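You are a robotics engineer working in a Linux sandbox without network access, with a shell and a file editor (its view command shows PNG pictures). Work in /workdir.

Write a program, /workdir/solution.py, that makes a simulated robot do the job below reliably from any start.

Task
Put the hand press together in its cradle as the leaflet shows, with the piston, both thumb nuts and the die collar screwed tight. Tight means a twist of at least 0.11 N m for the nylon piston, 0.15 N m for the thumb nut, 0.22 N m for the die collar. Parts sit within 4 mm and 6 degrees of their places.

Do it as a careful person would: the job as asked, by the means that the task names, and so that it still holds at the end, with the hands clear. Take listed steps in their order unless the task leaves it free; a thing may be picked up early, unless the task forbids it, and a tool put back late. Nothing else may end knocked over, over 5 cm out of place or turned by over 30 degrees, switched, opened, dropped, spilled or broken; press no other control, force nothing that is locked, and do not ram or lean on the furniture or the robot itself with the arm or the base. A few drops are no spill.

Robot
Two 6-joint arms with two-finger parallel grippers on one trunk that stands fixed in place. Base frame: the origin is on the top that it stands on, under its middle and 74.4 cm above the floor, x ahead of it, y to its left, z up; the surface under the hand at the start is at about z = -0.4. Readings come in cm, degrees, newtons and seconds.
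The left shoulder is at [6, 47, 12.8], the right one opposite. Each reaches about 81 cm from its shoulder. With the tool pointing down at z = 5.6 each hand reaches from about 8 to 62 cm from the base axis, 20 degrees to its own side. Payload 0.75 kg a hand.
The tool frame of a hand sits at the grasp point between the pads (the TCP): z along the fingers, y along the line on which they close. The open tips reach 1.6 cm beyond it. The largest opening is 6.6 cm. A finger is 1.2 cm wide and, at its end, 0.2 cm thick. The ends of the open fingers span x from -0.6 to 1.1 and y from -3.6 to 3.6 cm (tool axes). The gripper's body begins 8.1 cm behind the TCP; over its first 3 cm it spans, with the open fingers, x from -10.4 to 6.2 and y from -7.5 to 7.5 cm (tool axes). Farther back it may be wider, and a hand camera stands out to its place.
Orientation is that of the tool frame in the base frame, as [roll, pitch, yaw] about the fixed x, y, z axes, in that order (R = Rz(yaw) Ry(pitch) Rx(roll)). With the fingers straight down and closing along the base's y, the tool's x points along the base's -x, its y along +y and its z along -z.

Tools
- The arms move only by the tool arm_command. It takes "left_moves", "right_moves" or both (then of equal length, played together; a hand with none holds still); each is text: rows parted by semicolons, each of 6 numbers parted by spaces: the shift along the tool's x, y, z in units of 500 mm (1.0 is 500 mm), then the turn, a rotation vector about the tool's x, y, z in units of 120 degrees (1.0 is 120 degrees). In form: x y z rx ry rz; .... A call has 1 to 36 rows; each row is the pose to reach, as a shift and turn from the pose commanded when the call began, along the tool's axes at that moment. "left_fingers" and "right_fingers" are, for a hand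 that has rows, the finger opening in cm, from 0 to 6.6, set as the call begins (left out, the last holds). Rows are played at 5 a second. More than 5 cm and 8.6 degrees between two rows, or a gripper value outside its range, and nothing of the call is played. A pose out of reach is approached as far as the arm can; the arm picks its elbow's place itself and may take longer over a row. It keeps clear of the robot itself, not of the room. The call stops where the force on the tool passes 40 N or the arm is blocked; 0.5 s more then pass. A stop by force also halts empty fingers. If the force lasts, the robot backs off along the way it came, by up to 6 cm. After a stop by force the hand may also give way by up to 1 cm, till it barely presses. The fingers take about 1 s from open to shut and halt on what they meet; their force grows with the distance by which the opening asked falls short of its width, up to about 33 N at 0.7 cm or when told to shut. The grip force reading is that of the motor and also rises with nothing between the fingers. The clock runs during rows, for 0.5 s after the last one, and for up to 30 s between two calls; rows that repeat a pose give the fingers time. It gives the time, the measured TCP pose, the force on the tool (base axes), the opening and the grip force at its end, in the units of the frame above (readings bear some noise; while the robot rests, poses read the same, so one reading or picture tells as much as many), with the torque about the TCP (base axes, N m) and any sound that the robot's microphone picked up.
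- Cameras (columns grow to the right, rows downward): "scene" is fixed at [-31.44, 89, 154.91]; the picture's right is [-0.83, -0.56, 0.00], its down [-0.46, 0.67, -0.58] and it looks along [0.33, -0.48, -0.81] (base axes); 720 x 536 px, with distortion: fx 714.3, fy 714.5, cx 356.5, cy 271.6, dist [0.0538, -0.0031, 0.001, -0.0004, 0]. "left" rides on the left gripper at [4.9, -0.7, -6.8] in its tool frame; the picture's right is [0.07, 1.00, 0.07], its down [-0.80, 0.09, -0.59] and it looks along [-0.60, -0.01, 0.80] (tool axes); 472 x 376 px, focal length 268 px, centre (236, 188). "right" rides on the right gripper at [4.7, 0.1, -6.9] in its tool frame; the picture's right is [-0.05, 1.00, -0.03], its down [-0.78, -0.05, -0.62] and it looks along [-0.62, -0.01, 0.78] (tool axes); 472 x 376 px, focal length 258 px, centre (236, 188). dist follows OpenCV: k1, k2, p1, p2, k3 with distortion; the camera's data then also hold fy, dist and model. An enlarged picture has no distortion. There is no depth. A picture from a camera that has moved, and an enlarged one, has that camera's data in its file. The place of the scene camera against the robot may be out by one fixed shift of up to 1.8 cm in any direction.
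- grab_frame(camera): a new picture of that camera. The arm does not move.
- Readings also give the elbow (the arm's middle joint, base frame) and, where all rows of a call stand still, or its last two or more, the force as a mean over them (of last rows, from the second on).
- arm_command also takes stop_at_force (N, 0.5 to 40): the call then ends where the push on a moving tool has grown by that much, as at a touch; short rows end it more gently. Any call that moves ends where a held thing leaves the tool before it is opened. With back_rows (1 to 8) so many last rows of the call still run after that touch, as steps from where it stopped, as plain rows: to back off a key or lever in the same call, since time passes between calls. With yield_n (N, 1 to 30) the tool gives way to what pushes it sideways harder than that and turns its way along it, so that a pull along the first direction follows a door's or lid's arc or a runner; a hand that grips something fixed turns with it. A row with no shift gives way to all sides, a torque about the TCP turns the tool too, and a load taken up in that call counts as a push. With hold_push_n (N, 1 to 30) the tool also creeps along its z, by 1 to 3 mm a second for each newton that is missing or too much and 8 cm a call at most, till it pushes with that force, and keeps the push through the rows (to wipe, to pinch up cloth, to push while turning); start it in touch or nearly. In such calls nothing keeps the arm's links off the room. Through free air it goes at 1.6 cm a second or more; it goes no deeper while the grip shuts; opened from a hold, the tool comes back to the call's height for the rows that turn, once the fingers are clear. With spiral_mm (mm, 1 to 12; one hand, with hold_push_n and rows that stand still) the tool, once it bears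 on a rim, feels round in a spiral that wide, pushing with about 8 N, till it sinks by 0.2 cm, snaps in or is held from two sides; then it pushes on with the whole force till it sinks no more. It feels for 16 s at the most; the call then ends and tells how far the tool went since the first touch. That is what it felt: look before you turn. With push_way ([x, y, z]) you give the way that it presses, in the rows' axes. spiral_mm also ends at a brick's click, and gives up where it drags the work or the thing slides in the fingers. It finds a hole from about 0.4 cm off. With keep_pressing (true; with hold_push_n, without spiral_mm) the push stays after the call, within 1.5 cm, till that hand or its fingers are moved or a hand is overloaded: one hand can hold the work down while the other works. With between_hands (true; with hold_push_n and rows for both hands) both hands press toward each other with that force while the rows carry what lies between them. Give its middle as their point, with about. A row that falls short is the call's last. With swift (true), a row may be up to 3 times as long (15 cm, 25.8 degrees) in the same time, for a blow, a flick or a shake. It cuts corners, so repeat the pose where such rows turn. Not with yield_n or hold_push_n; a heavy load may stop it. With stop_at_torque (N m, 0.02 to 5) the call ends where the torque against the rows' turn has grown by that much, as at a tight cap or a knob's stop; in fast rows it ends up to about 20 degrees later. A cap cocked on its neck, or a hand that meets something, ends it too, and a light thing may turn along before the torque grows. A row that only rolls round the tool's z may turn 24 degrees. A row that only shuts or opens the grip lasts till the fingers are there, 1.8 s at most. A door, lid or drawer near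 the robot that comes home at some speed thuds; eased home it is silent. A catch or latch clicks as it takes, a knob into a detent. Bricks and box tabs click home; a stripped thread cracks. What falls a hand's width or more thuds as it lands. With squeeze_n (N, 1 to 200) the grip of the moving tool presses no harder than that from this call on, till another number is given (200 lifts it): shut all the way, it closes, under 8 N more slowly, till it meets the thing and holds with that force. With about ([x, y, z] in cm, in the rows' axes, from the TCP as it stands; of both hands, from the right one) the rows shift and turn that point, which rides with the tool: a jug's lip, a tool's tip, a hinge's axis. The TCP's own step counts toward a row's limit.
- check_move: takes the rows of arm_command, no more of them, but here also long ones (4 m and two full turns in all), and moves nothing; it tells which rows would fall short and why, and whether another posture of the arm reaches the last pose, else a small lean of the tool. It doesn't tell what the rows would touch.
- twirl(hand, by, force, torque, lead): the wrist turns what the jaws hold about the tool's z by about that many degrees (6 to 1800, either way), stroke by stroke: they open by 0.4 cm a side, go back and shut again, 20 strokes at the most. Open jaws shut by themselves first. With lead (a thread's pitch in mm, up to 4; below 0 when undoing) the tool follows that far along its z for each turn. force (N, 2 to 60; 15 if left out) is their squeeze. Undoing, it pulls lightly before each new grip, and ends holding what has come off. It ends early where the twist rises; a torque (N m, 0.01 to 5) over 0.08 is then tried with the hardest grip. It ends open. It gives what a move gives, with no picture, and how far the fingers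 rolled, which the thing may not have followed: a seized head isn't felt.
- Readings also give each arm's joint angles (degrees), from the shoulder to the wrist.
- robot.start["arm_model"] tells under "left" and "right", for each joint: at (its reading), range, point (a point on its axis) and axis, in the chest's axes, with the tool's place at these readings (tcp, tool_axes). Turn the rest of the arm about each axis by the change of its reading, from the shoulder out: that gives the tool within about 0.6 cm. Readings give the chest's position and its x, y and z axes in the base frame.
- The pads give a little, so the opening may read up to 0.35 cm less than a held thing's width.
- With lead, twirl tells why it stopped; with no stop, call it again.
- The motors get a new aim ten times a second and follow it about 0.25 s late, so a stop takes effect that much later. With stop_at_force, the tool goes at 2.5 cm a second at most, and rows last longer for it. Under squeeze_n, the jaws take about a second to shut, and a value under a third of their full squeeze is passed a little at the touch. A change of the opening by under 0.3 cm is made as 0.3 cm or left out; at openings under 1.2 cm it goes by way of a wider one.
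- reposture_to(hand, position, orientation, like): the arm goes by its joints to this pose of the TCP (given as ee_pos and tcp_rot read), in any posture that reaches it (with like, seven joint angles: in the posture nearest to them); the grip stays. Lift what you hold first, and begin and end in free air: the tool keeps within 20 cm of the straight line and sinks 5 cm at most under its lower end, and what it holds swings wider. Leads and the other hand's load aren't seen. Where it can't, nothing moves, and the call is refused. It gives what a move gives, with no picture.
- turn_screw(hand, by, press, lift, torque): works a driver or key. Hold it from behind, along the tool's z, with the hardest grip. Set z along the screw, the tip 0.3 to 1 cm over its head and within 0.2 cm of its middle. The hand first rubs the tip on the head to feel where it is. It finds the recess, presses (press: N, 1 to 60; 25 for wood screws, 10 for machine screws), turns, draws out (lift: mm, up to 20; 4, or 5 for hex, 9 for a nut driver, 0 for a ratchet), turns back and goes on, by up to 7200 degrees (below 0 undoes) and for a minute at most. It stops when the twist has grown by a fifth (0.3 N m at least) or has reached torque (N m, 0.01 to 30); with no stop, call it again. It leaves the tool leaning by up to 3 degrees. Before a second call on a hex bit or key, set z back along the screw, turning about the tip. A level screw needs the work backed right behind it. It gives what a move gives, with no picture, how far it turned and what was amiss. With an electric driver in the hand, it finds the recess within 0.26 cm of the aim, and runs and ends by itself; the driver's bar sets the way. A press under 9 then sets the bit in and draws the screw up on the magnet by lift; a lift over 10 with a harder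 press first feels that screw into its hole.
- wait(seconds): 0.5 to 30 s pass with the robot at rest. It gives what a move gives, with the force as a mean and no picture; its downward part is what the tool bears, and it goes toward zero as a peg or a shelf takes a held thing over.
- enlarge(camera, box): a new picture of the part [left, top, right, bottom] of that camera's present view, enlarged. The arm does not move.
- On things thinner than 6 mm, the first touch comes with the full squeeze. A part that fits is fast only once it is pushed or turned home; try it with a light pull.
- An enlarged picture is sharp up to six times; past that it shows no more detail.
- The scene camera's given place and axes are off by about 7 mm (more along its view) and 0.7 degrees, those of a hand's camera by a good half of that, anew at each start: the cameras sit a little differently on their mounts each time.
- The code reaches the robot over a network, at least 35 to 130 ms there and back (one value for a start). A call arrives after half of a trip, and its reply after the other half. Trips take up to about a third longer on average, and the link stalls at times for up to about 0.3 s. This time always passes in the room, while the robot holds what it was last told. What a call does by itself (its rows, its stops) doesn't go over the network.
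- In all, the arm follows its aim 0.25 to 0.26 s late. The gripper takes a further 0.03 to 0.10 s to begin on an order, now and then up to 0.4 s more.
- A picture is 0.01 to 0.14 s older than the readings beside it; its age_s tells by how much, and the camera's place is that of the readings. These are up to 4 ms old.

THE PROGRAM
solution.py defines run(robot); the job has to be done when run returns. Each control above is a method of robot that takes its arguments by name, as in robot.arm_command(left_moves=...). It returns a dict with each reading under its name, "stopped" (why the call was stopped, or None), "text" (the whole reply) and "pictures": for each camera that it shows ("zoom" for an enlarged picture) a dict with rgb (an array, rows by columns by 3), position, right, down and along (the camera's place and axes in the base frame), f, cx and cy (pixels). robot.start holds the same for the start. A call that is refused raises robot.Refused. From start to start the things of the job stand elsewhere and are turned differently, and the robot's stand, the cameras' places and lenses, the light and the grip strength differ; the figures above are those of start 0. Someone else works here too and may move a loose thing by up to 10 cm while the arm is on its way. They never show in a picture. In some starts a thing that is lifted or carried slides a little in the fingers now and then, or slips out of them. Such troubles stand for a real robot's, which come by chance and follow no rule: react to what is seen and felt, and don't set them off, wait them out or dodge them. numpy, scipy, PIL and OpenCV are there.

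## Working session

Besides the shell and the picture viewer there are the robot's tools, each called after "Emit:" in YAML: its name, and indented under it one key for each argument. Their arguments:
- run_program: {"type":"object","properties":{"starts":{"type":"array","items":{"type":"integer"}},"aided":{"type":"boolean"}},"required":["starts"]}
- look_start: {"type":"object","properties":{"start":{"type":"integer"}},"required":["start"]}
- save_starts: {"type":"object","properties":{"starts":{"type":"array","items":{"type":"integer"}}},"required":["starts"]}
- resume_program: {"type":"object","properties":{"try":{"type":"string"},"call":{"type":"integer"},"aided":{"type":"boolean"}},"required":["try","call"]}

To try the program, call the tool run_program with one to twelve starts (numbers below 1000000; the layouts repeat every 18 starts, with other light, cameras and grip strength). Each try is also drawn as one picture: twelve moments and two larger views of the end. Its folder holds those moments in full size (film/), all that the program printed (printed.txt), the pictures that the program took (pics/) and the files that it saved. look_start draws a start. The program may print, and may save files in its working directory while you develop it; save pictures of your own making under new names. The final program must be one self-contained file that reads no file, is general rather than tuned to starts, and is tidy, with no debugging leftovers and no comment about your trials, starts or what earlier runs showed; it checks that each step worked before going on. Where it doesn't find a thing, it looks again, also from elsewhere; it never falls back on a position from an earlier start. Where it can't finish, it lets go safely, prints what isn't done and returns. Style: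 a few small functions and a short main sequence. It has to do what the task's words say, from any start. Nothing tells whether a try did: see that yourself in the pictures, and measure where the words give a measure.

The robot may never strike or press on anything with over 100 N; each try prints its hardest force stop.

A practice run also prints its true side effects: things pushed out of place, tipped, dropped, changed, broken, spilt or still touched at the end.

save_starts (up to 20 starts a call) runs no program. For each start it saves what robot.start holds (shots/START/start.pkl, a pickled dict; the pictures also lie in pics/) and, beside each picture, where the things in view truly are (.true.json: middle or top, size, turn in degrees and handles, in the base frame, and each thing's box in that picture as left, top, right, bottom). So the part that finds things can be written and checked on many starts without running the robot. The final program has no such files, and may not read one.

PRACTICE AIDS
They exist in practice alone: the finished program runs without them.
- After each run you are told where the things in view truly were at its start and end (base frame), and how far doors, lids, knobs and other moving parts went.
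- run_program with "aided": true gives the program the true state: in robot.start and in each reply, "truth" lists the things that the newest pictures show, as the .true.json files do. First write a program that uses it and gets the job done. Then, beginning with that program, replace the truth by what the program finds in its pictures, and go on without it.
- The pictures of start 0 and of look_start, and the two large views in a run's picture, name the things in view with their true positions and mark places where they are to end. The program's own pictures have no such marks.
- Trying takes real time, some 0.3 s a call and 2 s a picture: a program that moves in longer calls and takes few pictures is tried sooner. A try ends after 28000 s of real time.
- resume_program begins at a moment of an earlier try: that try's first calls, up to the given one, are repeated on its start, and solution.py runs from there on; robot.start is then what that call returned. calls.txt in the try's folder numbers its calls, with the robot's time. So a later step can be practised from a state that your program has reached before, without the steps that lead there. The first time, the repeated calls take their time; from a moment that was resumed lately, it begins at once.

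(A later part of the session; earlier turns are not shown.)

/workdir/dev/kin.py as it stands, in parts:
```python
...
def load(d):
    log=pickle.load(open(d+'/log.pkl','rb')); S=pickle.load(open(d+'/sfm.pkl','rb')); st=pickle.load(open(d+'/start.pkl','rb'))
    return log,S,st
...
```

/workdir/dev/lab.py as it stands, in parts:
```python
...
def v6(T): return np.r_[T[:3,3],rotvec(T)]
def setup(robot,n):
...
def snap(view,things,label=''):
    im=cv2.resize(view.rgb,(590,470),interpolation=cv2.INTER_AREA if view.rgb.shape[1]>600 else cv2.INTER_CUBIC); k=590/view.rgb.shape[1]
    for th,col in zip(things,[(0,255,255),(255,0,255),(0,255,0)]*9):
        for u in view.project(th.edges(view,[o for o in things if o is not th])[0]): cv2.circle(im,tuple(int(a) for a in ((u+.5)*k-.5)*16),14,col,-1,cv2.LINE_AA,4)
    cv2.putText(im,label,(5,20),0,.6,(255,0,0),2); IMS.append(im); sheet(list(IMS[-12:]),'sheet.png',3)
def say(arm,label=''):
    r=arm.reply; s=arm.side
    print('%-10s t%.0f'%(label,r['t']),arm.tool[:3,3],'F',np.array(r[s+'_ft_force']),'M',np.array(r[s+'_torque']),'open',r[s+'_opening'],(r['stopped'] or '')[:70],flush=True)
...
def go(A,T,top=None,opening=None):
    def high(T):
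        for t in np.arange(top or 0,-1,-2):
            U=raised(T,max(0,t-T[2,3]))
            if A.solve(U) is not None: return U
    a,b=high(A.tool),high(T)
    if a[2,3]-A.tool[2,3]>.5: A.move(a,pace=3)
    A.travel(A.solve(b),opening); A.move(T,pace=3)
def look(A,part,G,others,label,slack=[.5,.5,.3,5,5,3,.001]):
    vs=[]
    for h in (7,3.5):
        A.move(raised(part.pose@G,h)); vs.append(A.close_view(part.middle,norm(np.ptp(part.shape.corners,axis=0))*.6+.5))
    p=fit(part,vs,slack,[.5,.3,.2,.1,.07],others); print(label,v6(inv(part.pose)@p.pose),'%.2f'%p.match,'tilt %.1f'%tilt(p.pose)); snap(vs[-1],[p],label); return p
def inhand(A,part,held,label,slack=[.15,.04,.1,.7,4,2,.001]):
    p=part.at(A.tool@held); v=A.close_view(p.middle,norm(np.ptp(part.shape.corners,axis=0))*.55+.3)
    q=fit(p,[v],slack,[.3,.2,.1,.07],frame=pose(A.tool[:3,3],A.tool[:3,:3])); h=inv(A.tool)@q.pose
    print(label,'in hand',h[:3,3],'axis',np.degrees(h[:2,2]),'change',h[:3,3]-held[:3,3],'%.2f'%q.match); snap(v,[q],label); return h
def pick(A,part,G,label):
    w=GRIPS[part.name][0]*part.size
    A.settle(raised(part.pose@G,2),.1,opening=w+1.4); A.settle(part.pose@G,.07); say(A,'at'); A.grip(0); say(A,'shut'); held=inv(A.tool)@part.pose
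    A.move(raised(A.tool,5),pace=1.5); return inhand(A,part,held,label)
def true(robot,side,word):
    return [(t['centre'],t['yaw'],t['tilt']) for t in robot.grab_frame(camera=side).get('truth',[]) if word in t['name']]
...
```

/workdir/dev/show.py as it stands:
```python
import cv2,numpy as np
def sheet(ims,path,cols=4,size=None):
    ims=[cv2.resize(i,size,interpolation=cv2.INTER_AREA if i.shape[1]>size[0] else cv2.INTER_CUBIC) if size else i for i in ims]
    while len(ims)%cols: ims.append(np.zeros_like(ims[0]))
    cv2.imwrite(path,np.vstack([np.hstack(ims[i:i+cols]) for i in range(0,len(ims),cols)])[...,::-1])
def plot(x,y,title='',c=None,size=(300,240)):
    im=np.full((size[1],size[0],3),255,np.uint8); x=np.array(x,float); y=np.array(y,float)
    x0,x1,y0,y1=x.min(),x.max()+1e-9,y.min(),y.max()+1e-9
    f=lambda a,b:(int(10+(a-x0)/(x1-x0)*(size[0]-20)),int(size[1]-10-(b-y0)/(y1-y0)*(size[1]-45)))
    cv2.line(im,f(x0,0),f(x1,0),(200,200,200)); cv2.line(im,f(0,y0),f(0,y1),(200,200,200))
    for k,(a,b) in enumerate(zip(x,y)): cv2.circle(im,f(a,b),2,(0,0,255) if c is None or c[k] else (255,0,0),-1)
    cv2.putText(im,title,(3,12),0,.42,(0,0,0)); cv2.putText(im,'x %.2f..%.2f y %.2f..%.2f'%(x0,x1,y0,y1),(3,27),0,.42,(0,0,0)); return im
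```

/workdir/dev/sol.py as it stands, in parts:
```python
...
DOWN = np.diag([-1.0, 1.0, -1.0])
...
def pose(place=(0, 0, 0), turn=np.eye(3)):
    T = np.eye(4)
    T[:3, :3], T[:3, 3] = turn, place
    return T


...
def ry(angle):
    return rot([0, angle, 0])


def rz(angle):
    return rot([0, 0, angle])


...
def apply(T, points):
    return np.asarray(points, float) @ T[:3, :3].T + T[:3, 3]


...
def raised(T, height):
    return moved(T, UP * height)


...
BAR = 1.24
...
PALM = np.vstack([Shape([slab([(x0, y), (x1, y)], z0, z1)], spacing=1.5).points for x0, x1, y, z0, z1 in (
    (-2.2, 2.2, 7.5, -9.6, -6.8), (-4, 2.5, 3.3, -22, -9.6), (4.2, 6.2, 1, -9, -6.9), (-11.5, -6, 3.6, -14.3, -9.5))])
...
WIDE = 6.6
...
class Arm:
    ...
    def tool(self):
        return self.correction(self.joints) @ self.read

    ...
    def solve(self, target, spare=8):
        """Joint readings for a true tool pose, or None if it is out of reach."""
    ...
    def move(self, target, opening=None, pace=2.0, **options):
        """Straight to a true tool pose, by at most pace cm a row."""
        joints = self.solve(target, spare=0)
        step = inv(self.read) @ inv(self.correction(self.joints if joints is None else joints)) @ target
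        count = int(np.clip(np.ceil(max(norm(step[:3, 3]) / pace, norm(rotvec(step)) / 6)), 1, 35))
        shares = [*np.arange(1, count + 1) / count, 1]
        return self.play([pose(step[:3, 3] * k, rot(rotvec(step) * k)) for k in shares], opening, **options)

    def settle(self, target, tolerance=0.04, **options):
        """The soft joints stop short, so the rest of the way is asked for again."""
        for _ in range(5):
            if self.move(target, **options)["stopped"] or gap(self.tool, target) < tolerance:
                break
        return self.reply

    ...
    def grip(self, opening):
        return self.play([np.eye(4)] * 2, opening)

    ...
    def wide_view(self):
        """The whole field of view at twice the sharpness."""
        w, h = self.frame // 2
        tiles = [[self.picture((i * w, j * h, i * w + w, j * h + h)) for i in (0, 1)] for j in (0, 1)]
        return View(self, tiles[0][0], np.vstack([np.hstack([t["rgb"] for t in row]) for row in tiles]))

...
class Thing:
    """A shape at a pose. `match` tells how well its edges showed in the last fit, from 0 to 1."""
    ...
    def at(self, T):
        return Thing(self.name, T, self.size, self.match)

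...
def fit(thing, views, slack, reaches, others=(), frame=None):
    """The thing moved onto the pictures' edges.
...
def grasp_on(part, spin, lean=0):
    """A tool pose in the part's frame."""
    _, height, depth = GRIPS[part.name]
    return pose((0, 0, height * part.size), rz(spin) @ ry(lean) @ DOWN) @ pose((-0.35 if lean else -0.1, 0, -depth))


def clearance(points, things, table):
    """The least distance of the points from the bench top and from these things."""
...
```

```bash
cd /workdir; cat src/55_search.py src/60_planning.py; cat dev/lab.py; cat mk.sh build.py
```

```text
# ---------------------------------------------------------------- searching the bench

class Map:
    """What several views agree on, height by height: level edges, as doubled-angle vectors, and colour."""

    def __init__(self, views, low, high, cell):
        self.views, self.low, self.cell = views, np.array(low, float), cell
        self.size = tuple(int(n) for n in np.subtract(high, low) / cell)
        self.x, self.y = np.meshgrid(*(self.low[k] + cell * np.arange(self.size[k]) for k in (0, 1)))
        self.places = np.c_[self.x.ravel(), self.y.ravel(), np.zeros(self.x.size)]
        self.images = [log_image(view.rgb, 8 * cell).astype(np.float16) for view in views]
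        self.levels = {}

    def level(self, height):
        z = 4 * self.cell * round(height / (4 * self.cell))
        if z not in self.levels:
            edges, colours, weights = 0, 0, 0.02
            for view, image in zip(self.views, self.images):
                flat, valid = view.flattened(image.astype(np.float32), np.r_[self.low, z], self.cell, self.size)
                slope = ((cv2.Sobel(flat, -1, 1, 0) + 1j * cv2.Sobel(flat, -1, 0, 1)) ** 2).sum(2)
                slant = np.hypot(self.x - view.eye[0], self.y - view.eye[1]) / (view.eye[2] - z)
                weight = (cv2.erode(valid.astype(np.uint8), np.ones((3, 3))) / (1 + slant ** 2) ** 2).astype(np.float32)
                edges = edges + weight * slope / (abs(slope) + 0.1)
                colours, weights = colours + weight[..., None] * flat, weights + weight
            self.levels[z] = edges / weights, colours / weights[..., None]
        return self.levels[z]

    def outline_fit(self, thing, cells):
        """How well the outline of the thing, seen from above, fits when it is shifted to these cells."""
        k = thing.shape.visible(thing.inner(thing.middle + 60 * UP))
        k = k[thing.outer(thing.shape.points[k])[:, 2] < 8][::1 + len(k) // 120]
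        points, along = thing.outer(thing.shape.points[k]), thing.shape.along[k] @ thing.pose[:3, :3].T
        vectors = (-(along[:, 0] - 1j * along[:, 1]) ** 2 * thing.shape.length[k]).astype(np.complex64)
        offsets = np.round(points[:, :2] / self.cell).astype(int) @ (1, self.size[0])
        return sum(vector * self.level(z)[0].take(cells + offset, mode="clip")
                   for vector, offset, z in zip(vectors, offsets, points[:, 2])).real / abs(vectors).sum()

    def colour_fit(self, thing):
        """How much each cell stands out from its surroundings in the thing's colour."""
        tint = self.level(thing.middle[2])[1] @ np.float32(TINTS.get(thing.name, (0, 0, 0)))
        return (cv2.GaussianBlur(tint, (0, 0), 5) - cv2.GaussianBlur(tint, (0, 0), 16)).ravel()

    def candidates(self, guesses, known, count=3):
        """The likeliest few places for a thing, each with its likeliest guesses and its colour's fit."""
        taken = np.zeros(self.size[::-1], np.uint8)
        for other in known:
            outline = (other.outer(other.shape.corners)[:, :2] - self.low) / self.cell
            cv2.fillConvexPoly(taken, cv2.convexHull(outline.astype(np.int32)), 1)
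        colour = self.colour_fit(guesses[0]) - taken.ravel()
        cells = np.flatnonzero(colour >= np.sort(colour)[-30000:][0])
        colour, places = np.minimum(colour[cells], 0.3), self.places[cells]
        scores = np.array([self.outline_fit(guess, cells) for guess in guesses]) + colour
        for _ in range(count):
            best = scores.max(0).argmax()
            distance = norm(places - places[best], axis=1) / self.cell
            local = np.where(distance < 4, scores, -1)
            yield [guesses[k].at(moved(guesses[k].pose, places[local[k].argmax()]))
                   for k in np.argsort(-local.max(1))[:5]], colour[best]
            scores[:, distance < 10] = -1


def resting(name, size, turn, height):
    """The thing turned like this over the origin, with its lowest point at this height."""
    shape = SHAPES[name]
    place = -turn @ shape.middle * size
    place[2] = height - size * (shape.corners @ turn[2]).min()
    return Thing(name, pose(place, turn), size)


def guesses_for(name, size, table):
    """The ways in which a thing may be lying on the bench."""
    def spun(step, tilts=(0,), span=360):
        return [rz(a) @ ry(t) for t in tilts for a in range(0, span, step)]

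    if name == "cradle":
        return [resting(name, s, turn, table) for s in (0.96, 1.0, 1.04, 1.08) for turn in spun(3, span=180)]
    turns, heights = {
        "leaflet": ([rz(a) for a in range(-130, -50, 2)], [0]),
        "board": ([rz(a) for a in range(-150, -20, 3)], [0]),
        "pale bar": (spun(3, span=180), [0, 2]),
        "dark bar": (spun(3, span=180), [0, 2]),
        "barrel": (spun(6, span=180) + [turn @ rx(12) for turn in spun(10)], [0, 0.8]),
        "piston": (spun(360) + spun(10, (90, 96, 104)), [0, 0.5]),
    }.get(name, (spun(360, (0, 180)) + spun(30, (20, 38, 90)), [0, 0.8]))
    return [resting(name, size, turn, table + height) for turn in turns for height in heights]


def nearest_views(views, thing, count):
    share = np.array([view.shows(thing.outer(thing.shape.points[::5])).mean() for view in views])
    distance = np.array([norm(view.eye - thing.middle) for view in views])
    return [views[k] for k in np.argsort(-share / distance)[:count] if share[k] > 0.2]


def search(name, size, table, chart, known):
    """The best match on the map for a thing, away from the known ones."""
    slack = SLACK.get(name, [0.7, 0.7, 0.5, 12, 12, 10, 0.001])
    reaches = chart.cell * np.array([3, 2.5, 2, 1.3, 1, 0.7])
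    found = []
    for guesses, colour in chart.candidates(guesses_for(name, size, table), known):
        views = nearest_views(chart.views, guesses[0], 5)
        found += [(fit(guess, views, slack, reaches), colour) for guess in guesses[:1 if name in SLACK else 5]]
    return max(found, key=lambda f: f[0].match + f[1] + 0.04 * f[0].pose[2, 2])[0]


# ---------------------------------------------------------------- planning

# The width between the fingers, the height of the grip on the part, and how far beyond the TCP it lies.
GRIPS = {"pale bar": (2.1, 0.62, 0.6), "dark bar": (2.1, 0.62, 0.7), "piston": (2.18, 5.0, 0.6), "barrel": (2.86, 4.8, 0.3),
         "nut": (2.14, 0.95, 0.9), "die": (2.84, 0.7, 1.15), "collar": (3.84, 0.85, 1.0)}


def hand_points(opening):
    return np.vstack([PALM] + [apply(T, FINGER.points[::2]) for T in finger_poses(np.eye(4), opening)])


def grasp_on(part, spin, lean=0):
    """A tool pose in the part's frame."""
    _, height, depth = GRIPS[part.name]
    return pose((0, 0, height * part.size), rz(spin) @ ry(lean) @ DOWN) @ pose((-0.35 if lean else -0.1, 0, -depth))


def clearance(points, things, table):
    """The least distance of the points from the bench top and from these things."""
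    least = points[:, 2].min() - table
    for thing in things:
        inner = thing.inner(points)
        near = (abs(inner - thing.shape.middle) < np.ptp(thing.shape.corners, axis=0) / 2 + 3).all(1)
        if near.any():
            least = min(least, thing.shape.distance(inner[near]).min() * thing.size)
    return least


# helpers appended for experiments (uses the globals of the built solution)
import pickle,sys,os,time,glob
sys.path.insert(0,'/workdir/dev')
from show import sheet
np.set_printoptions(precision=2,suppress=True,linewidth=200)
def v6(T): return np.r_[T[:3,3],rotvec(T)]
def setup(robot,n):
    x,z=pickle.load(open(f'/workdir/dev/cal/{n}.pkl','rb'))
    if 'arm_model' not in robot.start or 'left' not in robot.start.get('pictures',{}):
        import types; st=pickle.load(open(f'/workdir/dev/cal/start{n}.pkl','rb'))
        arms={s:Arm(types.SimpleNamespace(start=st),s) for s in x}
        for a in arms.values(): a.robot=robot; a.take(robot.start)
    else: arms={s:Arm(robot,s) for s in x}
    for s in x: arms[s].errors=x[s]
    return arms,z,[Thing(*a) for a in pickle.load(open(f'/workdir/dev/cal/things{n}.pkl','rb'))]
IMS=[]
def snap(view,things,label=''):
    im=cv2.resize(view.rgb,(590,470),interpolation=cv2.INTER_AREA if view.rgb.shape[1]>600 else cv2.INTER_CUBIC); k=590/view.rgb.shape[1]
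    for th,col in zip(things,[(0,255,255),(255,0,255),(0,255,0)]*9):
        for u in view.project(th.edges(view,[o for o in things if o is not th])[0]): cv2.circle(im,tuple(int(a) for a in ((u+.5)*k-.5)*16),14,col,-1,cv2.LINE_AA,4)
    cv2.putText(im,label,(5,20),0,.6,(255,0,0),2); IMS.append(im); sheet(list(IMS[-12:]),'sheet.png',3)
def say(arm,label=''):
    r=arm.reply; s=arm.side
    print('%-10s t%.0f'%(label,r['t']),arm.tool[:3,3],'F',np.array(r[s+'_ft_force']),'M',np.array(r[s+'_torque']),'open',r[s+'_opening'],(r['stopped'] or '')[:70],flush=True)
def extra(r):
    print('   ',' | '.join(l for l in r['text'].split('\n') if not l.startswith(('left','right','t:','chest'))),flush=True)
def level(part):
    a=part.pose[:3,2]; y=unit(np.cross(UP,a)+[0,1e-6,0]); return part.at(pose(part.pose[:3,3],np.c_[np.cross(y,a),y,a]))
def go(A,T,top=None,opening=None):
    def high(T):
        for t in np.arange(top or 0,-1,-2):
            U=raised(T,max(0,t-T[2,3]))
            if A.solve(U) is not None: return U
    a,b=high(A.tool),high(T)
    if a[2,3]-A.tool[2,3]>.5: A.move(a,pace=3)
    A.travel(A.solve(b),opening); A.move(T,pace=3)
def look(A,part,G,others,label,slack=[.5,.5,.3,5,5,3,.001]):
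    vs=[]
    for h in (7,3.5):
        A.move(raised(part.pose@G,h)); vs.append(A.close_view(part.middle,norm(np.ptp(part.shape.corners,axis=0))*.6+.5))
    p=fit(part,vs,slack,[.5,.3,.2,.1,.07],others); print(label,v6(inv(part.pose)@p.pose),'%.2f'%p.match,'tilt %.1f'%tilt(p.pose)); snap(vs[-1],[p],label); return p
def inhand(A,part,held,label,slack=[.15,.04,.1,.7,4,2,.001]):
    p=part.at(A.tool@held); v=A.close_view(p.middle,norm(np.ptp(part.shape.corners,axis=0))*.55+.3)
    q=fit(p,[v],slack,[.3,.2,.1,.07],frame=pose(A.tool[:3,3],A.tool[:3,:3])); h=inv(A.tool)@q.pose
    print(label,'in hand',h[:3,3],'axis',np.degrees(h[:2,2]),'change',h[:3,3]-held[:3,3],'%.2f'%q.match); snap(v,[q],label); return h
def pick(A,part,G,label):
    w=GRIPS[part.name][0]*part.size
    A.settle(raised(part.pose@G,2),.1,opening=w+1.4); A.settle(part.pose@G,.07); say(A,'at'); A.grip(0); say(A,'shut'); held=inv(A.tool)@part.pose
    A.move(raised(A.tool,5),pace=1.5); return inhand(A,part,held,label)
def true(robot,side,word):
    return [(t['centre'],t['yaw'],t['tilt']) for t in robot.grab_frame(camera=side).get('truth',[]) if word in t['name']]
def spin(A,axis,angle,rate,drop=0,opening=None,**o):
    """turn clockwise (from above) about the vertical through axis"""
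    n=int(np.ceil(abs(angle)/rate)); T=A.tool
    steps=[inv(T)@moved(T,[0,0,-drop*k],[0,0,-angle*k],axis) for k in np.arange(1,n+1)/n]
    A.play(steps+steps[-1:]*2,opening,**o); return -wrapped(heading(A.tool[:3,0])-heading(T[:3,0])+angle)+angle
def roll(A,angle,rate=20,opening=None,**o):
    n=int(np.ceil(abs(angle)/rate)); q=A.joints[5]
    steps=[pose(turn=rz(angle*k)) for k in np.arange(1,n+1)/n]
    A.play(steps+steps[-1:]*2,opening,**o); return -A.sign*(A.joints[5]-q)
def wrist(A): return -A.sign*A.joints[5]
#!/bin/bash
cd /workdir; cat dev/lab.py $1 > /tmp/extra.py; python3 build.py /tmp/extra.py
import glob,sys
src=''.join(open(f).read() for f in sorted(glob.glob('/workdir/src/*.py')))
extra=open(sys.argv[1]).read() if len(sys.argv)>1 else ''
open('/workdir/dev/sol.py','w').write(src)
if len(sys.argv)>1 or 'def run(' in src: open('/workdir/solution.py','w').write(src.rstrip()+'\n'+('\n\n'+extra if extra else ''))
```

```bash
cd /workdir; cat exp/e1.py exp/e3.py exp/e4.py; tail -5 runs/014_start108/calls.txt; cat runs/014_start108/printed.txt | tail -40; ls runs/014_start108 runs/012_start108; cat dev/data.py dev/show.py
```

```text
def run(robot):
    arms,z,things=setup(robot,108); L,R=arms['left'],arms['right']
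    th={t.name:t for t in things}; cr,bar=th['cradle'],th['pale bar']; s=cr.size
    # look at the right gripper with the left camera
    R.travel(pose([33,-14,20],rz(0)@DOWN))
    for k,yaw in enumerate((0,90)):
        R.travel(pose([33,-14,20],rz(yaw)@DOWN))
        L.travel(pose([33,10,26],rz(-90)@ry(-45)@DOWN)); v=L.wide_view()
        im=v.rgb.copy()
        for a in np.arange(-12,13,2):
            for b in np.arange(-24,3,2):
                p=apply(R.tool,[a,0,b] if yaw==0 else [0,a,b]); u=v.project(p); cv2.circle(im,(int(u[0]),int(u[1])),3 if a==0 or b==0 else 1,(255,0,0) if a>=0 else (0,255,255),-1)
        cv2.imwrite(f'grip{k}.png',im[...,::-1])
    R.travel(pose([24,-40,24],DOWN))
    if bar.pose[1,0]<0: bar=bar.at(bar.pose@pose(turn=rz(180)))
    if cr.pose[1,0]<0: cr=cr.at(cr.pose@pose(turn=rz(180)))
    # tool x along bar +x ; tips 0.15 under the bar's bottom
    G=pose([9.0*s,0,1.0],ry(-10)@np.diag([1,-1,-1.]))@pose([-.35,0,0])
    L.travel(raised(bar.pose@G,12),WIDE); say(L,'hover')
    vs=[L.wide_view()]
    L.settle(raised(bar.pose@G,5),.1); vs.append(L.wide_view())
    b2=fit(bar,vs,[.5,.5,.3,1,1,2,.001],[.5,.3,.2,.15]); print('bar',v6(inv(bar.pose)@b2.pose),b2.match); bar=b2; snap(vs[1],[bar],'hover')
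    L.settle(raised(bar.pose@G,2),.1,opening=4.2); say(L,'above')
    L.settle(bar.pose@G,.06); say(L,'at')
    L.grip(0); say(L,'shut'); held=inv(L.tool)@bar.pose
    L.move(raised(L.tool,3),pace=1); say(L,'lift'); L.move(raised(L.tool,8)); say(L,'lift')
    v=L.wide_view(); b2=fit(bar.at(L.tool@held),[v],[.3,.1,.3,1,6,1,.001],[1,.6,.3,.2,.15],frame=L.tool); snap(v,[b2],'held')
    print('held',v6(inv(held)@inv(L.tool)@b2.pose),b2.match); held=inv(L.tool)@b2.pose
    goal=cr.pose@pose([0,0,4.16*s])
    L.travel(raised(goal@inv(held),10)); say(L,'over')
    for h in (10,6):
        L.settle(raised(goal@inv(held),h),.06); say(L,'over'); v=L.wide_view()
        b2=fit(bar.at(L.tool@held),[v],[.1,.05,.1,.5,2,.5,.001],[.4,.2,.15],frame=L.tool)
        print('held',v6(inv(held)@inv(L.tool)@b2.pose),b2.match); held=inv(L.tool)@b2.pose
        c2=fit(cr,[v],[.4,.4,.2,.3,.3,1,.001],[.5,.3,.2,.15],[b2]); print('cradle',v6(inv(cr.pose)@c2.pose),c2.match); cr=c2
        goal=cr.pose@pose([0,0,4.16*s]); snap(v,[b2,cr],'over')
    L.settle(raised(goal@inv(held),5.3),.04); say(L,'ready')
    for h in (4,3,2,1,.3,-.3,-.8):
        L.move(raised(goal@inv(held),h),pace=.5,stop_at_force=12); say(L,'down %g'%h); print('    ',v6(inv(goal)@L.tool@held))
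        if L.reply['stopped']: break
    snap(L.wide_view(),[bar.at(goal),cr],'seated')
    L.grip(3.6); say(L,'open'); L.move(raised(L.tool,8)); v=L.wide_view(); snap(v,[bar.at(goal),cr],'done')
    pickle.dump((cr.pose,goal),open('state.pkl','wb'))
def run(robot):
    arms,z,things=setup(robot,108); L,R=arms['left'],arms['right']
    th={t.name:t for t in things}; cr,pi=th['cradle'],level(th['piston']); s=cr.size
    c,g=pickle.load(open('/workdir/runs/009_start108/state.pkl','rb')); cr=cr.at(c); bar=th['pale bar'].at(g)
    go(L,pose([24,44,26],DOWN),opening=WIDE)
    others=[t for t in things if t.name not in('piston','pale bar')]+[Thing('robot',pose([0,0,z]),1)]
    spot=np.array([21,-19,z]); best=[]
    for spin in (0,180):
        for lean in (-75,-65,-55,-45,45,55,65,75):
            G=grasp_on(pi,spin,lean); T=pi.pose@G
            if T[2,2]>0: continue
            c1=clearance(apply(T,hand_points(3.6)),others,z); q=R.solve(T)
            for yaw in range(0,360,30):
                U=pose(spot,rz(yaw))@G; c2=clearance(apply(U,hand_points(3.6)),others,z); q2=R.solve(U)
                if q is not None and q2 is not None and min(c1,c2)>.1: best.append((abs(q[3])+abs(q2[3])+abs(q[5]-q2[5])/3,spin,lean,yaw,c1,c2,q,q2))
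    best.sort(key=lambda b:b[0]); print(len(best),best[:3]); _,spin,lean,yaw,*_=best[0]; G=grasp_on(pi,spin,lean)
    go(R,raised(pi.pose@G,7),18,WIDE); pi=level(look(R,pi,G,[],'piston'))
    held=pick(R,pi,G,'piston')
    goal=pose(spot,rz(yaw)); go(R,raised(goal@inv(held),3),16); held=inhand(R,pi,held,'upright')
    R.settle(raised(goal@inv(held),1.2),.1); say(R,'over')
    R.move(raised(goal@inv(held),-.8),pace=.3,stop_at_force=6); say(R,'down'); print(v6(inv(goal)@R.tool@held))
    pi=pi.at(R.tool@held); R.grip(4.5); R.move(raised(R.tool,5))
    pi=pi.at(pose(pi.pose[:3,3])); G=grasp_on(pi,0)
    go(R,raised(pi.pose@G,7),16,WIDE); pi=look(R,pi,G,[],'stands',[.5,.5,.2,1,1,1,.001]); pi=pi.at(pose(pi.pose[:3,3]))
    held=pick(R,pi,G,'piston')
    for yaw in (-40,40,0):
        goal=pose(bar.outer([0,0,2.5]),rz(yaw)); go(R,raised(goal@inv(held),2.5),18); held=inhand(R,pi,held,'over')
        p=pi.at(R.tool@held); v=R.wide_view(); b=fit(bar,[v],[.3,.3,.15,.2,.2,.5,.001],[.4,.2,.1],[p,cr]); print('bar',v6(inv(bar.pose)@b.pose),b.match); snap(v,[b,p],'bar'); bar=b
    goal=pose(bar.outer([0,0,2.5]),rz(0)); R.settle(raised(goal@inv(held),.6),.04); say(R,'ready'); print(v6(inv(goal)@R.tool@held))
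    pickle.dump((cr.pose,bar.pose,held),open('state.pkl','wb'))
    R.move(raised(goal@inv(held),-1.6),pace=.25,stop_at_force=6); say(R,'down'); print(v6(inv(goal)@R.tool@held))
    for k in range(3):
        extra(R.take(robot.twirl(hand='right',by=360,force=15,torque=.16,lead=1.5))); say(R,'twirl'); print(v6(inv(goal)@R.tool@held))
    R.move(raised(R.tool,4),WIDE); v=R.wide_view(); p=fit(pi.at(goal),[v],[.3,.3,1,2,2,1,.001],[1,.6,.4,.2,.1]); snap(v,[p,bar],'end'); print(v6(inv(goal)@p.pose))
def run(robot):
    arms,z,things=setup(robot,108); R=arms['right']
    c,b,held=pickle.load(open('/workdir/runs/012_start108/state.pkl','rb')); axis=b[:3,3]
    R.grip(3.4); print(true(robot,'right','piston'))
    R.settle(pose(axis+[0,0,1.4+5.6],rz(heading(-R.tool[:3,0]))@DOWN),.05); say(R,'centred')
    for stroke in range(6):
        roll(R,-150-wrist(R),opening=3.2); R.play([np.eye(4)]*5,0,squeeze_n=6); say(R,'shut')
        a=roll(R,300,15,stop_at_torque=.1); say(R,'%.1f'%a); stop=R.reply['stopped']; print(true(robot,'right','piston'))
        if stop: break
        R.grip(3.2)
    R.grip(3.2); roll(R,-50-wrist(R)); R.play([np.eye(4)]*4,0,squeeze_n=200); say(R,'hard'); print(true(robot,'right','piston'))
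    for k in range(14):
        a=roll(R,3); say(R,'%.1f'%a); print(true(robot,'right','piston'))
        if abs(R.reply['right_torque'][2])>.9: break
    extra(R.reply)
    R.grip(4); R.move(raised(R.tool,4),WIDE); print(true(robot,'right','piston'))
216 260.6 s arm_command
217 260.8 s grab_frame
218 262.1 s arm_command
219 263.5 s arm_command
220 263.6 s grab_frame
299.5      t214 [28.54 -1.78 10.22] F [-4.  -8.4  0.1] M [0.24 0.01 0.01] open 2.09 
[([28.6, -1.8, 8.4], -150.0, 0)]
shut       t222 [28.53 -1.76 10.29] F [-2.9 -6.3 -0.1] M [ 0.16 -0.01 -0.06] open 2.07 
299.0      t227 [28.55 -1.74 10.24] F [-2.7 -6.1 -0.1] M [ 0.18 -0.01  0.13] open 2.09 
[([28.6, -1.8, 8.4], -87.0, 0)]
shut       t235 [28.59 -1.71 10.28] F [2.9 4.6 4.3] M [-0.14  0.18 -0.02] open 2.07 
11.6       t236 [28.53 -1.74 10.27] F [-0.4  0.  -0.8] M [ 0.13  0.01 -0.04] open 2.11 stopped in row 3 (right hand): the torque grew by the amount asked; th
[([28.6, -1.8, 8.3], -94.0, 0)]
hard       t241 [28.54 -1.77 10.19] F [2.3 4.7 0.8] M [-0.07  0.17  0.  ] open 2.02 
[([28.6, -1.8, 8.3], -95.0, 0)]
1.1        t242 [28.55 -1.75 10.19] F [2.9 5.9 4.8] M [-0.28  0.01  0.23] open 2.02 
[([28.6, -1.8, 8.3], -96.0, 0)]
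3.2        t244 [28.54 -1.75 10.19] F [2.  4.6 2.6] M [-0.13 -0.05  0.23] open 2.02 
[([28.6, -1.8, 8.3], -99.0, 0)]
2.8        t245 [28.53 -1.74 10.19] F [1.2 2.2 0.9] M [0.11 0.13 0.25] open 2.02 
[([28.6, -1.8, 8.3], -102.0, 0)]
3.1        t247 [28.53 -1.74 10.19] F [ 2.2  3.7 -0.1] M [-0.11 -0.04  0.26] open 2.02 
[([28.6, -1.8, 8.3], -105.0, 0)]
2.1        t248 [28.53 -1.75 10.19] F [3.4 3.7 1.4] M [-0.14  0.01  0.36] open 2.02 
[([28.6, -1.8, 8.3], -106.0, 0)]
3.4        t249 [28.52 -1.69 10.18] F [3.3 5.2 2. ] M [-0.15  0.02  0.32] open 2.02 
[([28.6, -1.8, 8.3], -106.0, 0)]
2.8        t251 [28.52 -1.75 10.19] F [-2.  -5.3  0.9] M [ 0.13 -0.26  0.35] open 2.02 
[([28.6, -1.8, 8.3], -106.0, 0)]
3.1        t252 [28.52 -1.73 10.18] F [2.5 4.5 1. ] M [-0.09 -0.02  0.3 ] open 2.02 
[([28.6, -1.8, 8.3], -106.0, 0)]
3.7        t254 [28.53 -1.74 10.18] F [0.4 1.5 0.7] M [0.09 0.02 0.22] open 2.0 
[([28.6, -1.8, 8.3], -106.0, 0)]
2.8        t255 [28.52 -1.74 10.18] F [1.6 4.  1. ] M [-0.15  0.    0.26] open 2.02 
[([28.6, -1.8, 8.3], -106.0, 0)]
2.4        t256 [28.52 -1.74 10.18] F [3.3 5.3 0.5] M [-0.15 -0.03  0.3 ] open 2.02 
[([28.6, -1.8, 8.3], -106.0, 0)]
2.7        t258 [28.52 -1.75 10.18] F [1.8 3.9 2. ] M [-0.19  0.    0.36] open 2.02 
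[([28.6, -1.8, 8.3], -106.0, 0)]
3.2        t259 [28.52 -1.74 10.18] F [1.8 3.7 2. ] M [-0.16  0.04  0.35] open 2.0 
[([28.6, -1.8, 8.3], -106.0, 0)]
3.1        t261 [28.53 -1.73 10.23] F [-1.8 -4.2  1. ] M [ 0.17 -0.21  0.27] open 2.02 
[([28.6, -1.8, 8.4], -106.0, 0)]
    
[([28.6, -1.8, 8.3], -106.0, 0)]
runs/012_start108:
calls.txt
film.png
printed.txt
sheet.png
solution.py
state.pkl

runs/014_start108:
calls.txt
film
film.png
pics
printed.txt
solution.py
import sys,glob,pickle,types,os,time
sys.path.insert(0,'/workdir/dev')
from sol import *
from show import sheet
np.set_printoptions(precision=2,suppress=True,linewidth=220)
NAMES={'pale press bar':'pale bar','dark press bar':'dark bar','brass barrel':'barrel','steel die':'die','nylon piston':'piston','thumb nut':'nut','die collar':'collar','press cradle':'cradle'}
def truth(n):
    import json
    out=[]
    for k in (n%18,n%18+18):
      for c in ('scene','right','left'):
        for t in json.load(open(f'/workdir/shots/{k}/pics/000_{c}.true.json'))['things']:
            if not any(o['name']==t['name'] and norm(np.subtract(o['centre'],t['centre']))<.5 for o in out): out.append(t)
    for t in out: t['kind']=NAMES.get(t['name'])
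    return out
def survey(n,cal=True):
    st,log=pickle.load(open(glob.glob(f'/workdir/runs/00[78]_start{n}/log.pkl')[0],'rb'))
    rb=types.SimpleNamespace(start=st); arms={s:Arm(rb,s) for s in('right','left')}; views=[]; z=None
    if cal:
        x,z=pickle.load(open(f'/workdir/dev/cal/{n}.pkl','rb'))
        for s in arms: arms[s].errors=x[s]
    for k,p in enumerate(log):
        if n<117 and k==0: continue
        a=arms[p['side']]; a.joints=p['q']; a.opening=p['opening']; views.append(View(a,p,p['rgb']))
    return arms,views,z
def true_things(n,dz=0):
    out=[]; tr=truth(n); s=[t['size'][0]/31.2 for t in tr if t['kind']=='cradle'][0]
    for t in tr:
        if t['kind']: out.append((t,s))
    return out
def draw(view,things,k=1,col=(0,255,255),im=None,occl=True):
    if im is None: im=cv2.resize(view.rgb,None,fx=k,fy=k,interpolation=cv2.INTER_CUBIC)
    for th in things:
        P=th.edges(view,[o for o in things if o is not th] if occl else [])[0]
        for u in view.project(P): cv2.circle(im,tuple(int(a) for a in ((u+.5)*k-.5)*16),16,col,-1,cv2.LINE_AA,4)
    return im
def crop(view,things,size=240,pad=1.3):
    th=things[0]; u=view.project(th.outer(th.shape.corners)); c=(u.min(0)+u.max(0))/2; h=(u.max(0)-u.min(0)).max()/2*pad; k=size/2/h
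    M=np.array([[k,0,size/2-k*c[0]],[0,k,size/2-k*c[1]]]); im=cv2.warpAffine(view.rgb,M,(size,size),flags=cv2.INTER_CUBIC)
    for t in things:
        for p in view.project(t.edges(view,[o for o in things if o is not t])[0]): cv2.circle(im,tuple(int(a) for a in (M@np.r_[p,1])*16),14,(0,255,255),-1,cv2.LINE_AA,4)
    return im
import cv2,numpy as np
def sheet(ims,path,cols=4,size=None):
    ims=[cv2.resize(i,size,interpolation=cv2.INTER_AREA if i.shape[1]>size[0] else cv2.INTER_CUBIC) if size else i for i in ims]
    while len(ims)%cols: ims.append(np.zeros_like(ims[0]))
    cv2.imwrite(path,np.vstack([np.hstack(ims[i:i+cols]) for i in range(0,len(ims),cols)])[...,::-1])
def plot(x,y,title='',c=None,size=(300,240)):
    im=np.full((size[1],size[0],3),255,np.uint8); x=np.array(x,float); y=np.array(y,float)
    x0,x1,y0,y1=x.min(),x.max()+1e-9,y.min(),y.max()+1e-9
    f=lambda a,b:(int(10+(a-x0)/(x1-x0)*(size[0]-20)),int(size[1]-10-(b-y0)/(y1-y0)*(size[1]-45)))
    cv2.line(im,f(x0,0),f(x1,0),(200,200,200)); cv2.line(im,f(0,y0),f(0,y1),(200,200,200))
    for k,(a,b) in enumerate(zip(x,y)): cv2.circle(im,f(a,b),2,(0,0,255) if c is None or c[k] else (255,0,0),-1)
    cv2.putText(im,title,(3,12),0,.42,(0,0,0)); cv2.putText(im,'x %.2f..%.2f y %.2f..%.2f'%(x0,x1,y0,y1),(3,27),0,.42,(0,0,0)); return im
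```

View /workdir/start0/pics/000_scene.png

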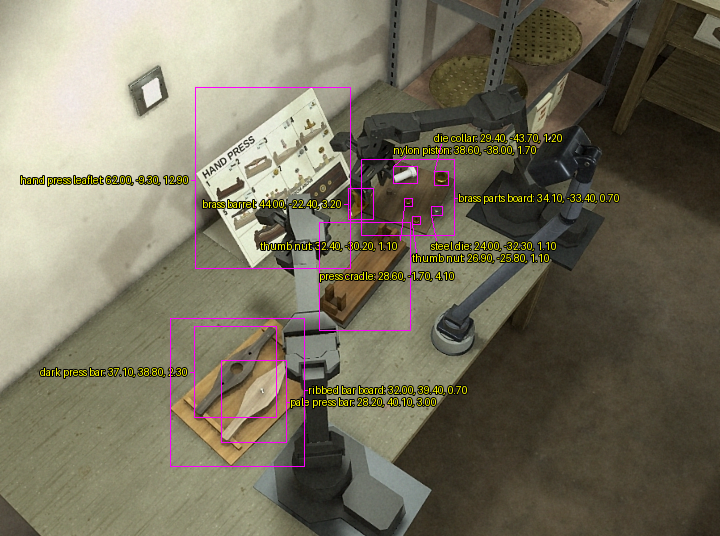

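```bash
cd /workdir; cat > exp/e5.py <<'EOF'
def run(robot):
    arms,z,things=setup(robot,108); L,R=arms['left'],arms['right']
    th={t.name:t for t in things}; cr=th['cradle']; s=cr.size
    c,b,_=pickle.load(open('/workdir/runs/012_start108/state.pkl','rb')); cr=cr.at(c); bar=th['pale bar'].at(b); pi=th['piston'].at(b@pose([0,0,BAR*s]))
    ba=th['barrel']; others=[t for t in things if t.name not in('piston','pale bar','barrel')]+[Thing('robot',pose([0,0,z]),1)]
    best=[]
    for spin in range(0,360,45):
        G=grasp_on(ba,spin); T=ba.pose@G; q=R.solve(T); c1=clearance(apply(T,PALM),others,z)
        for flip in (0,180):
            goal=pi.pose@pose([0,0,1.32*s],rz(flip)); q2=R.solve(raised(goal@G,7))
            if q is not None and q2 is not None and R.solve(raised(T,7)) is not None: best.append((abs(q[5])+abs(q2[5])-100*min(c1,2),spin,flip,c1))
    best.sort(); print(best[:5]); _,spin,flip,_=best[0]; G=grasp_on(ba,spin)
    go(R,raised(ba.pose@G,7),20,WIDE); ba=look(R,ba,G,[],'barrel',[.5,.5,.3,5,5,6,.001]); print(true(robot,'right','barrel'))
    held=pick(R,ba,G,'barrel')
    goal=pi.pose@pose([0,0,1.32*s],rz(flip)); top=(6.6-1.32)*s
    go(R,raised(goal@inv(held),top+2.5),20); held=inhand(R,ba,held,'over')
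    for dx in (-3,0):
        R.settle(raised(goal@inv(held)@pose([dx,0,0]),top+2),.1); p=ba.at(R.tool@held); v=R.wide_view()
        p2=fit(pi,[v],[.3,.3,.05,.1,.1,.01,.001],[.4,.2,.1],[p,cr]); print('piston',v6(inv(pi.pose)@p2.pose),p2.match)
        b2=fit(bar,[v],[.3,.3,.15,.2,.2,.5,.001],[.4,.2,.1],[p,cr,pi]); print('bar',v6(inv(bar.pose)@b2.pose),b2.match); snap(v,[p2,p,b2],'piston')
    R.settle(raised(goal@inv(held),top+.7),.04); say(R,'ready'); print(v6(inv(goal)@R.tool@held)); print(true(robot,'right','barrel'))
    pickle.dump((cr.pose,bar.pose,held),open('state.pkl','wb'))
    for h in (top-.5,top-1.5,2.5,1.5,.5,0,-.5):
        R.move(raised(goal@inv(held),h),pace=.3,stop_at_force=12); say(R,'down %.1f'%h); print('    ',v6(inv(goal)@R.tool@held))
        if R.reply['stopped']: break
    print(true(robot,'right','barrel'))
    R.grip(4.2); R.move(raised(R.tool,4),WIDE); v=R.wide_view(); p=fit(ba.at(goal),[v],[.1,.1,.5,.3,.3,3,.001],[.6,.4,.2,.1]); snap(v,[p,bar],'end'); print(v6(inv(goal)@p.pose),p.match)
    print(true(robot,'right','barrel'),true(robot,'right','cradle'))
EOF
./mk.sh exp/e5.py
```

```text
(no output)
```

Emit:
resume_program:
  try: "014_start108"
  call: 220
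  aided: true

```text
start 108: the program ran to its end; ended at 321 s after 60 calls; force stops 0; side effects: none; picture: runs/015_start108/film.png
truly, at the start (base frame, cm): pale press bar middle [28.2, 40.1, 3.0], turned 90.0 degrees; brass barrel middle [44.0, -22.4, 3.2], turned -86.0 degrees; dark press bar middle [37.1, 38.8, 2.3], turned -90.0 degrees; steel die middle [24.0, -32.3, 1.1], turned -36.0 degrees; nylon piston middle [38.6, -38.0, 1.7], turned 60.0 degrees; thumb nut middle [32.4, -30.2, 1.1], turned 130.0 degrees; thumb nut middle [26.9, -25.8, 1.1], turned -135.0 degrees; die collar middle [29.5, -43.7, 1.2], turned -104.0 degrees; press cradle middle [28.6, -1.7, 4.1], turned -90.0 degrees; ribbed bar board middle [32.0, 39.4, 0.7], turned -97.0 degrees; brass parts board middle [34.2, -33.4, 0.7], turned -80.0 degrees; hand press leaflet middle [62.0, -9.2, 12.9], turned -95.0 degrees
truly, at the end (base frame, cm): pale press bar middle [28.6, -1.7, 5.0], turned 90.0 degrees; brass barrel middle [28.6, -1.6, 9.5], turned -90.0 degrees; dark press bar middle [37.1, 38.8, 2.3], turned -90.0 degrees; steel die middle [24.0, -32.3, 1.1], turned -36.0 degrees; nylon piston middle [28.6, -1.7, 8.3], turned -106.0 degrees; thumb nut middle [32.4, -30.2, 1.1], turned 130.0 degrees; thumb nut middle [26.9, -25.8, 1.1], turned -135.0 degrees; die collar middle [29.5, -43.7, 1.2], turned -104.0 degrees; press cradle middle [28.6, -1.7, 4.1], turned -90.0 degrees; ribbed bar board middle [32.0, 39.4, 0.7], turned -97.0 degrees; hand press leaflet middle [62.0, -9.2, 12.9], turned -95.0 degrees; brass parts board middle [34.2, -33.4, 0.7], turned -80.0 degrees
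[(np.float64(-133.47465884613635), 315, 0, np.float64(1.7055202364431532)), (np.float64(-115.0596211638577), 0, 0, np.float64(2.926118584372004)), (np.float64(-57.306747227993355), 180, 180, np.float64(2.90237616080195)), (np.float64(-25.128390145687717), 45, 0, np.float64(4.422184594867267)), (np.float64(-15.169605227791777), 135, 180, np.float64(3.515609444624901))]
barrel [ 0.15  0.04 -0.03 -0.27  0.28 -5.77] 0.67 tilt 13.3
[([43.9, -22.3, 3.2], -92.0, 14)]
at         t283 [ 44.44 -22.14   4.78] F [2.1 2.6 0.4] M [-0.02  0.14 -0.04] open 4.3 
shut       t284 [ 44.42 -22.14   4.79] F [-2.  -0.3 -0.8] M [ 0.04 -0.17  0.  ] open 2.83 
barrel in hand [ 0.22 -0.06  4.81] axis [ 0.29 -0.15] change [ 0.   -0.07 -0.01] 0.62
over in hand [ 0.26 -0.03  4.79] axis [-0.05 -0.36] change [ 0.04  0.03 -0.01] 0.59
piston [-0.05 -0.05 -0.03  0.02  0.01  0.  ] 0.602780508385164
bar [-0.13 -0.02  0.05 -0.    0.01  0.01] 0.9048333337120003
piston [-0.11  0.01 -0.   -0.01 -0.   -0.  ] 0.7177733570082154
bar [-0.15  0.01  0.05  0.    0.01 -0.03] 0.9201825383969704
ready      t305 [28.71 -1.49 17.15] F [-0.2  1.2 -5.1] M [ 0.13 -0.13  0.04] open 2.83 
[-0.02 -0.05  6.06  0.01 -0.08 -0.  ]
[([28.6, -1.7, 15.5], -90.0, 0)]
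down 4.8   t307 [28.74 -1.44 16.13] F [ 4.9 12.1  1.3] M [-0.21  0.02  0.  ] open 2.83 
     [ 0.04 -0.09  5.04 -0.14 -0.22 -0.04]
down 3.8   t309 [28.7  -1.46 14.83] F [ 5.8 12.3 -0.2] M [-0.17 -0.01 -0.01] open 2.83 
     [ 0.02 -0.04  3.74  0.01 -0.22 -0.08]
down 2.5   t311 [28.69 -1.5  13.69] F [ 5.5 11.7 -0.4] M [-0.17  0.03 -0.02] open 2.83 
     [-0.   -0.03  2.6  -0.07 -0.29 -0.11]
down 1.5   t312 [28.7  -1.4  13.29] F [ 4.1  7.1 -0.5] M [-0.2   0.01  0.04] open 2.83 
     [ 0.12 -0.04  2.2  -0.08 -0.57 -0.13]
down 0.5   t314 [28.58 -1.51 11.88] F [1.5 3.9 0.1] M [-0.09  0.17 -0.04] open 2.83 
     [ 0.01  0.07  0.79 -0.16 -0.49  0.03]
down 0.0   t316 [28.63 -1.52 11.27] F [-2.2 -3.6 -1.4] M [ 0.08 -0.01  0.02] open 2.83 
     [-0.04  0.04  0.18  0.01 -0.08  0.02]
down -0.5  t318 [28.67 -1.38 11.09] F [2.9 5.2 6.6] M [-0.18  0.16 -0.04] open 2.83 stopped in row 4 (right hand): the force on the tool changed by as muc
     [ 0.11 -0.01 -0.   -0.07 -0.29  0.02]
[([28.6, -1.6, 9.5], -90.0, 0)]
[ 0.08 -0.03 -0.01 -0.16  0.04  0.27] 0.5792400039635737
[([28.6, -1.6, 9.5], -90.0, 0)] [([28.6, -1.7, 4.1], -90.0, 0)]
```

```bash
cd /workdir; tail -2 runs/015_start108/calls.txt; cat > exp/e6.py <<'EOF'
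def run(robot):
    arms,z,things=setup(robot,108); L,R=arms['left'],arms['right']
    th={t.name:t for t in things}; cr=th['cradle']; s=cr.size
    c,b,_=pickle.load(open('/workdir/runs/012_start108/state.pkl','rb')); cr=cr.at(c); pale=th['pale bar'].at(b); pi=th['piston'].at(b@pose([0,0,BAR*s]))
    ba=th['barrel'].at(pi.pose@pose([0,0,1.32*s])); bar=th['dark bar']
    go(R,pose([24,-40,26],DOWN),24,WIDE)
    if bar.pose[1,0]<0: bar=bar.at(bar.pose@pose(turn=rz(180)))
    G=pose([9.0*s,0,1.0],ry(-10)@np.diag([1,-1,-1.]))@pose([-.35,0,0])
    go(L,raised(bar.pose@G,12),20,WIDE); say(L,'hover')
    vs=[L.wide_view()]
    L.settle(raised(bar.pose@G,5),.1); vs.append(L.wide_view())
    b2=fit(bar,vs,[.5,.5,.3,1,1,2,.001],[.5,.3,.2,.15]); print('bar',v6(inv(bar.pose)@b2.pose),b2.match); bar=b2; snap(vs[1],[bar],'hover')
    L.settle(raised(bar.pose@G,2),.1,opening=4.2); say(L,'above')
    L.settle(bar.pose@G,.06); say(L,'at')
    L.grip(0); say(L,'shut'); held=inv(L.tool)@bar.pose
    L.move(raised(L.tool,3),pace=1); say(L,'lift'); L.move(raised(L.tool,8)); say(L,'lift')
    v=L.wide_view(); b2=fit(bar.at(L.tool@held),[v],[.1,.05,.1,.5,2,.5,.001],[.4,.2,.15],frame=L.tool); snap(v,[b2],'held')
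    print('held',v6(inv(held)@inv(L.tool)@b2.pose),b2.match); held=inv(L.tool)@b2.pose
    goal=ba.pose@pose([0,0,.33*s])
    go(L,raised(goal@inv(held),11),20); say(L,'over')
    for h in (11,7.5):
        L.settle(raised(goal@inv(held),h),.06); say(L,'over'); v=L.wide_view()
        b2=fit(bar.at(L.tool@held),[v],[.1,.05,.1,.5,2,.5,.001],[.4,.2,.15],frame=L.tool)
        print('held',v6(inv(held)@inv(L.tool)@b2.pose),b2.match); held=inv(L.tool)@b2.pose
        c2=fit(cr,[v],[.4,.4,.2,.3,.3,1,.001],[.5,.3,.2,.15],[b2,pale,ba]); print('cradle',v6(inv(cr.pose)@c2.pose),c2.match)
        p2=fit(pale,[v],[.4,.4,.2,.3,.3,1,.001],[.5,.3,.2,.15],[b2,cr,ba]); print('pale',v6(inv(pale.pose)@p2.pose),p2.match)
        ba2=fit(ba,[v],[.4,.4,.05,.1,.1,1,.001],[.5,.3,.2,.15],[b2,cr]); print('barrel',v6(inv(ba.pose)@ba2.pose),ba2.match); ba=ba2
        goal=ba.pose@pose([0,0,.33*s]); snap(v,[b2,ba,cr],'over')
    L.settle(raised(goal@inv(held),6.5),.04); say(L,'ready'); print(true(robot,'left','dark'),true(robot,'left','barrel'))
    for h in (5.3,4,3,2,1,.3,-.3,-.8):
        L.move(raised(goal@inv(held),h),pace=.4,stop_at_force=12); say(L,'down %g'%h); print('    ',v6(inv(goal)@L.tool@held),true(robot,'left','dark'))
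        if L.reply['stopped']: break
    snap(L.wide_view(),[bar.at(goal),ba],'seated')
    L.grip(3.6); say(L,'open'); L.move(raised(L.tool,8)); v=L.wide_view(); snap(v,[bar.at(goal),ba],'done')
    go(L,pose([24,44,26],DOWN),24,opening=WIDE)
EOF
./mk.sh exp/e6.py
```

```text
279 321.3 s grab_frame
280 321.4 s grab_frame
```

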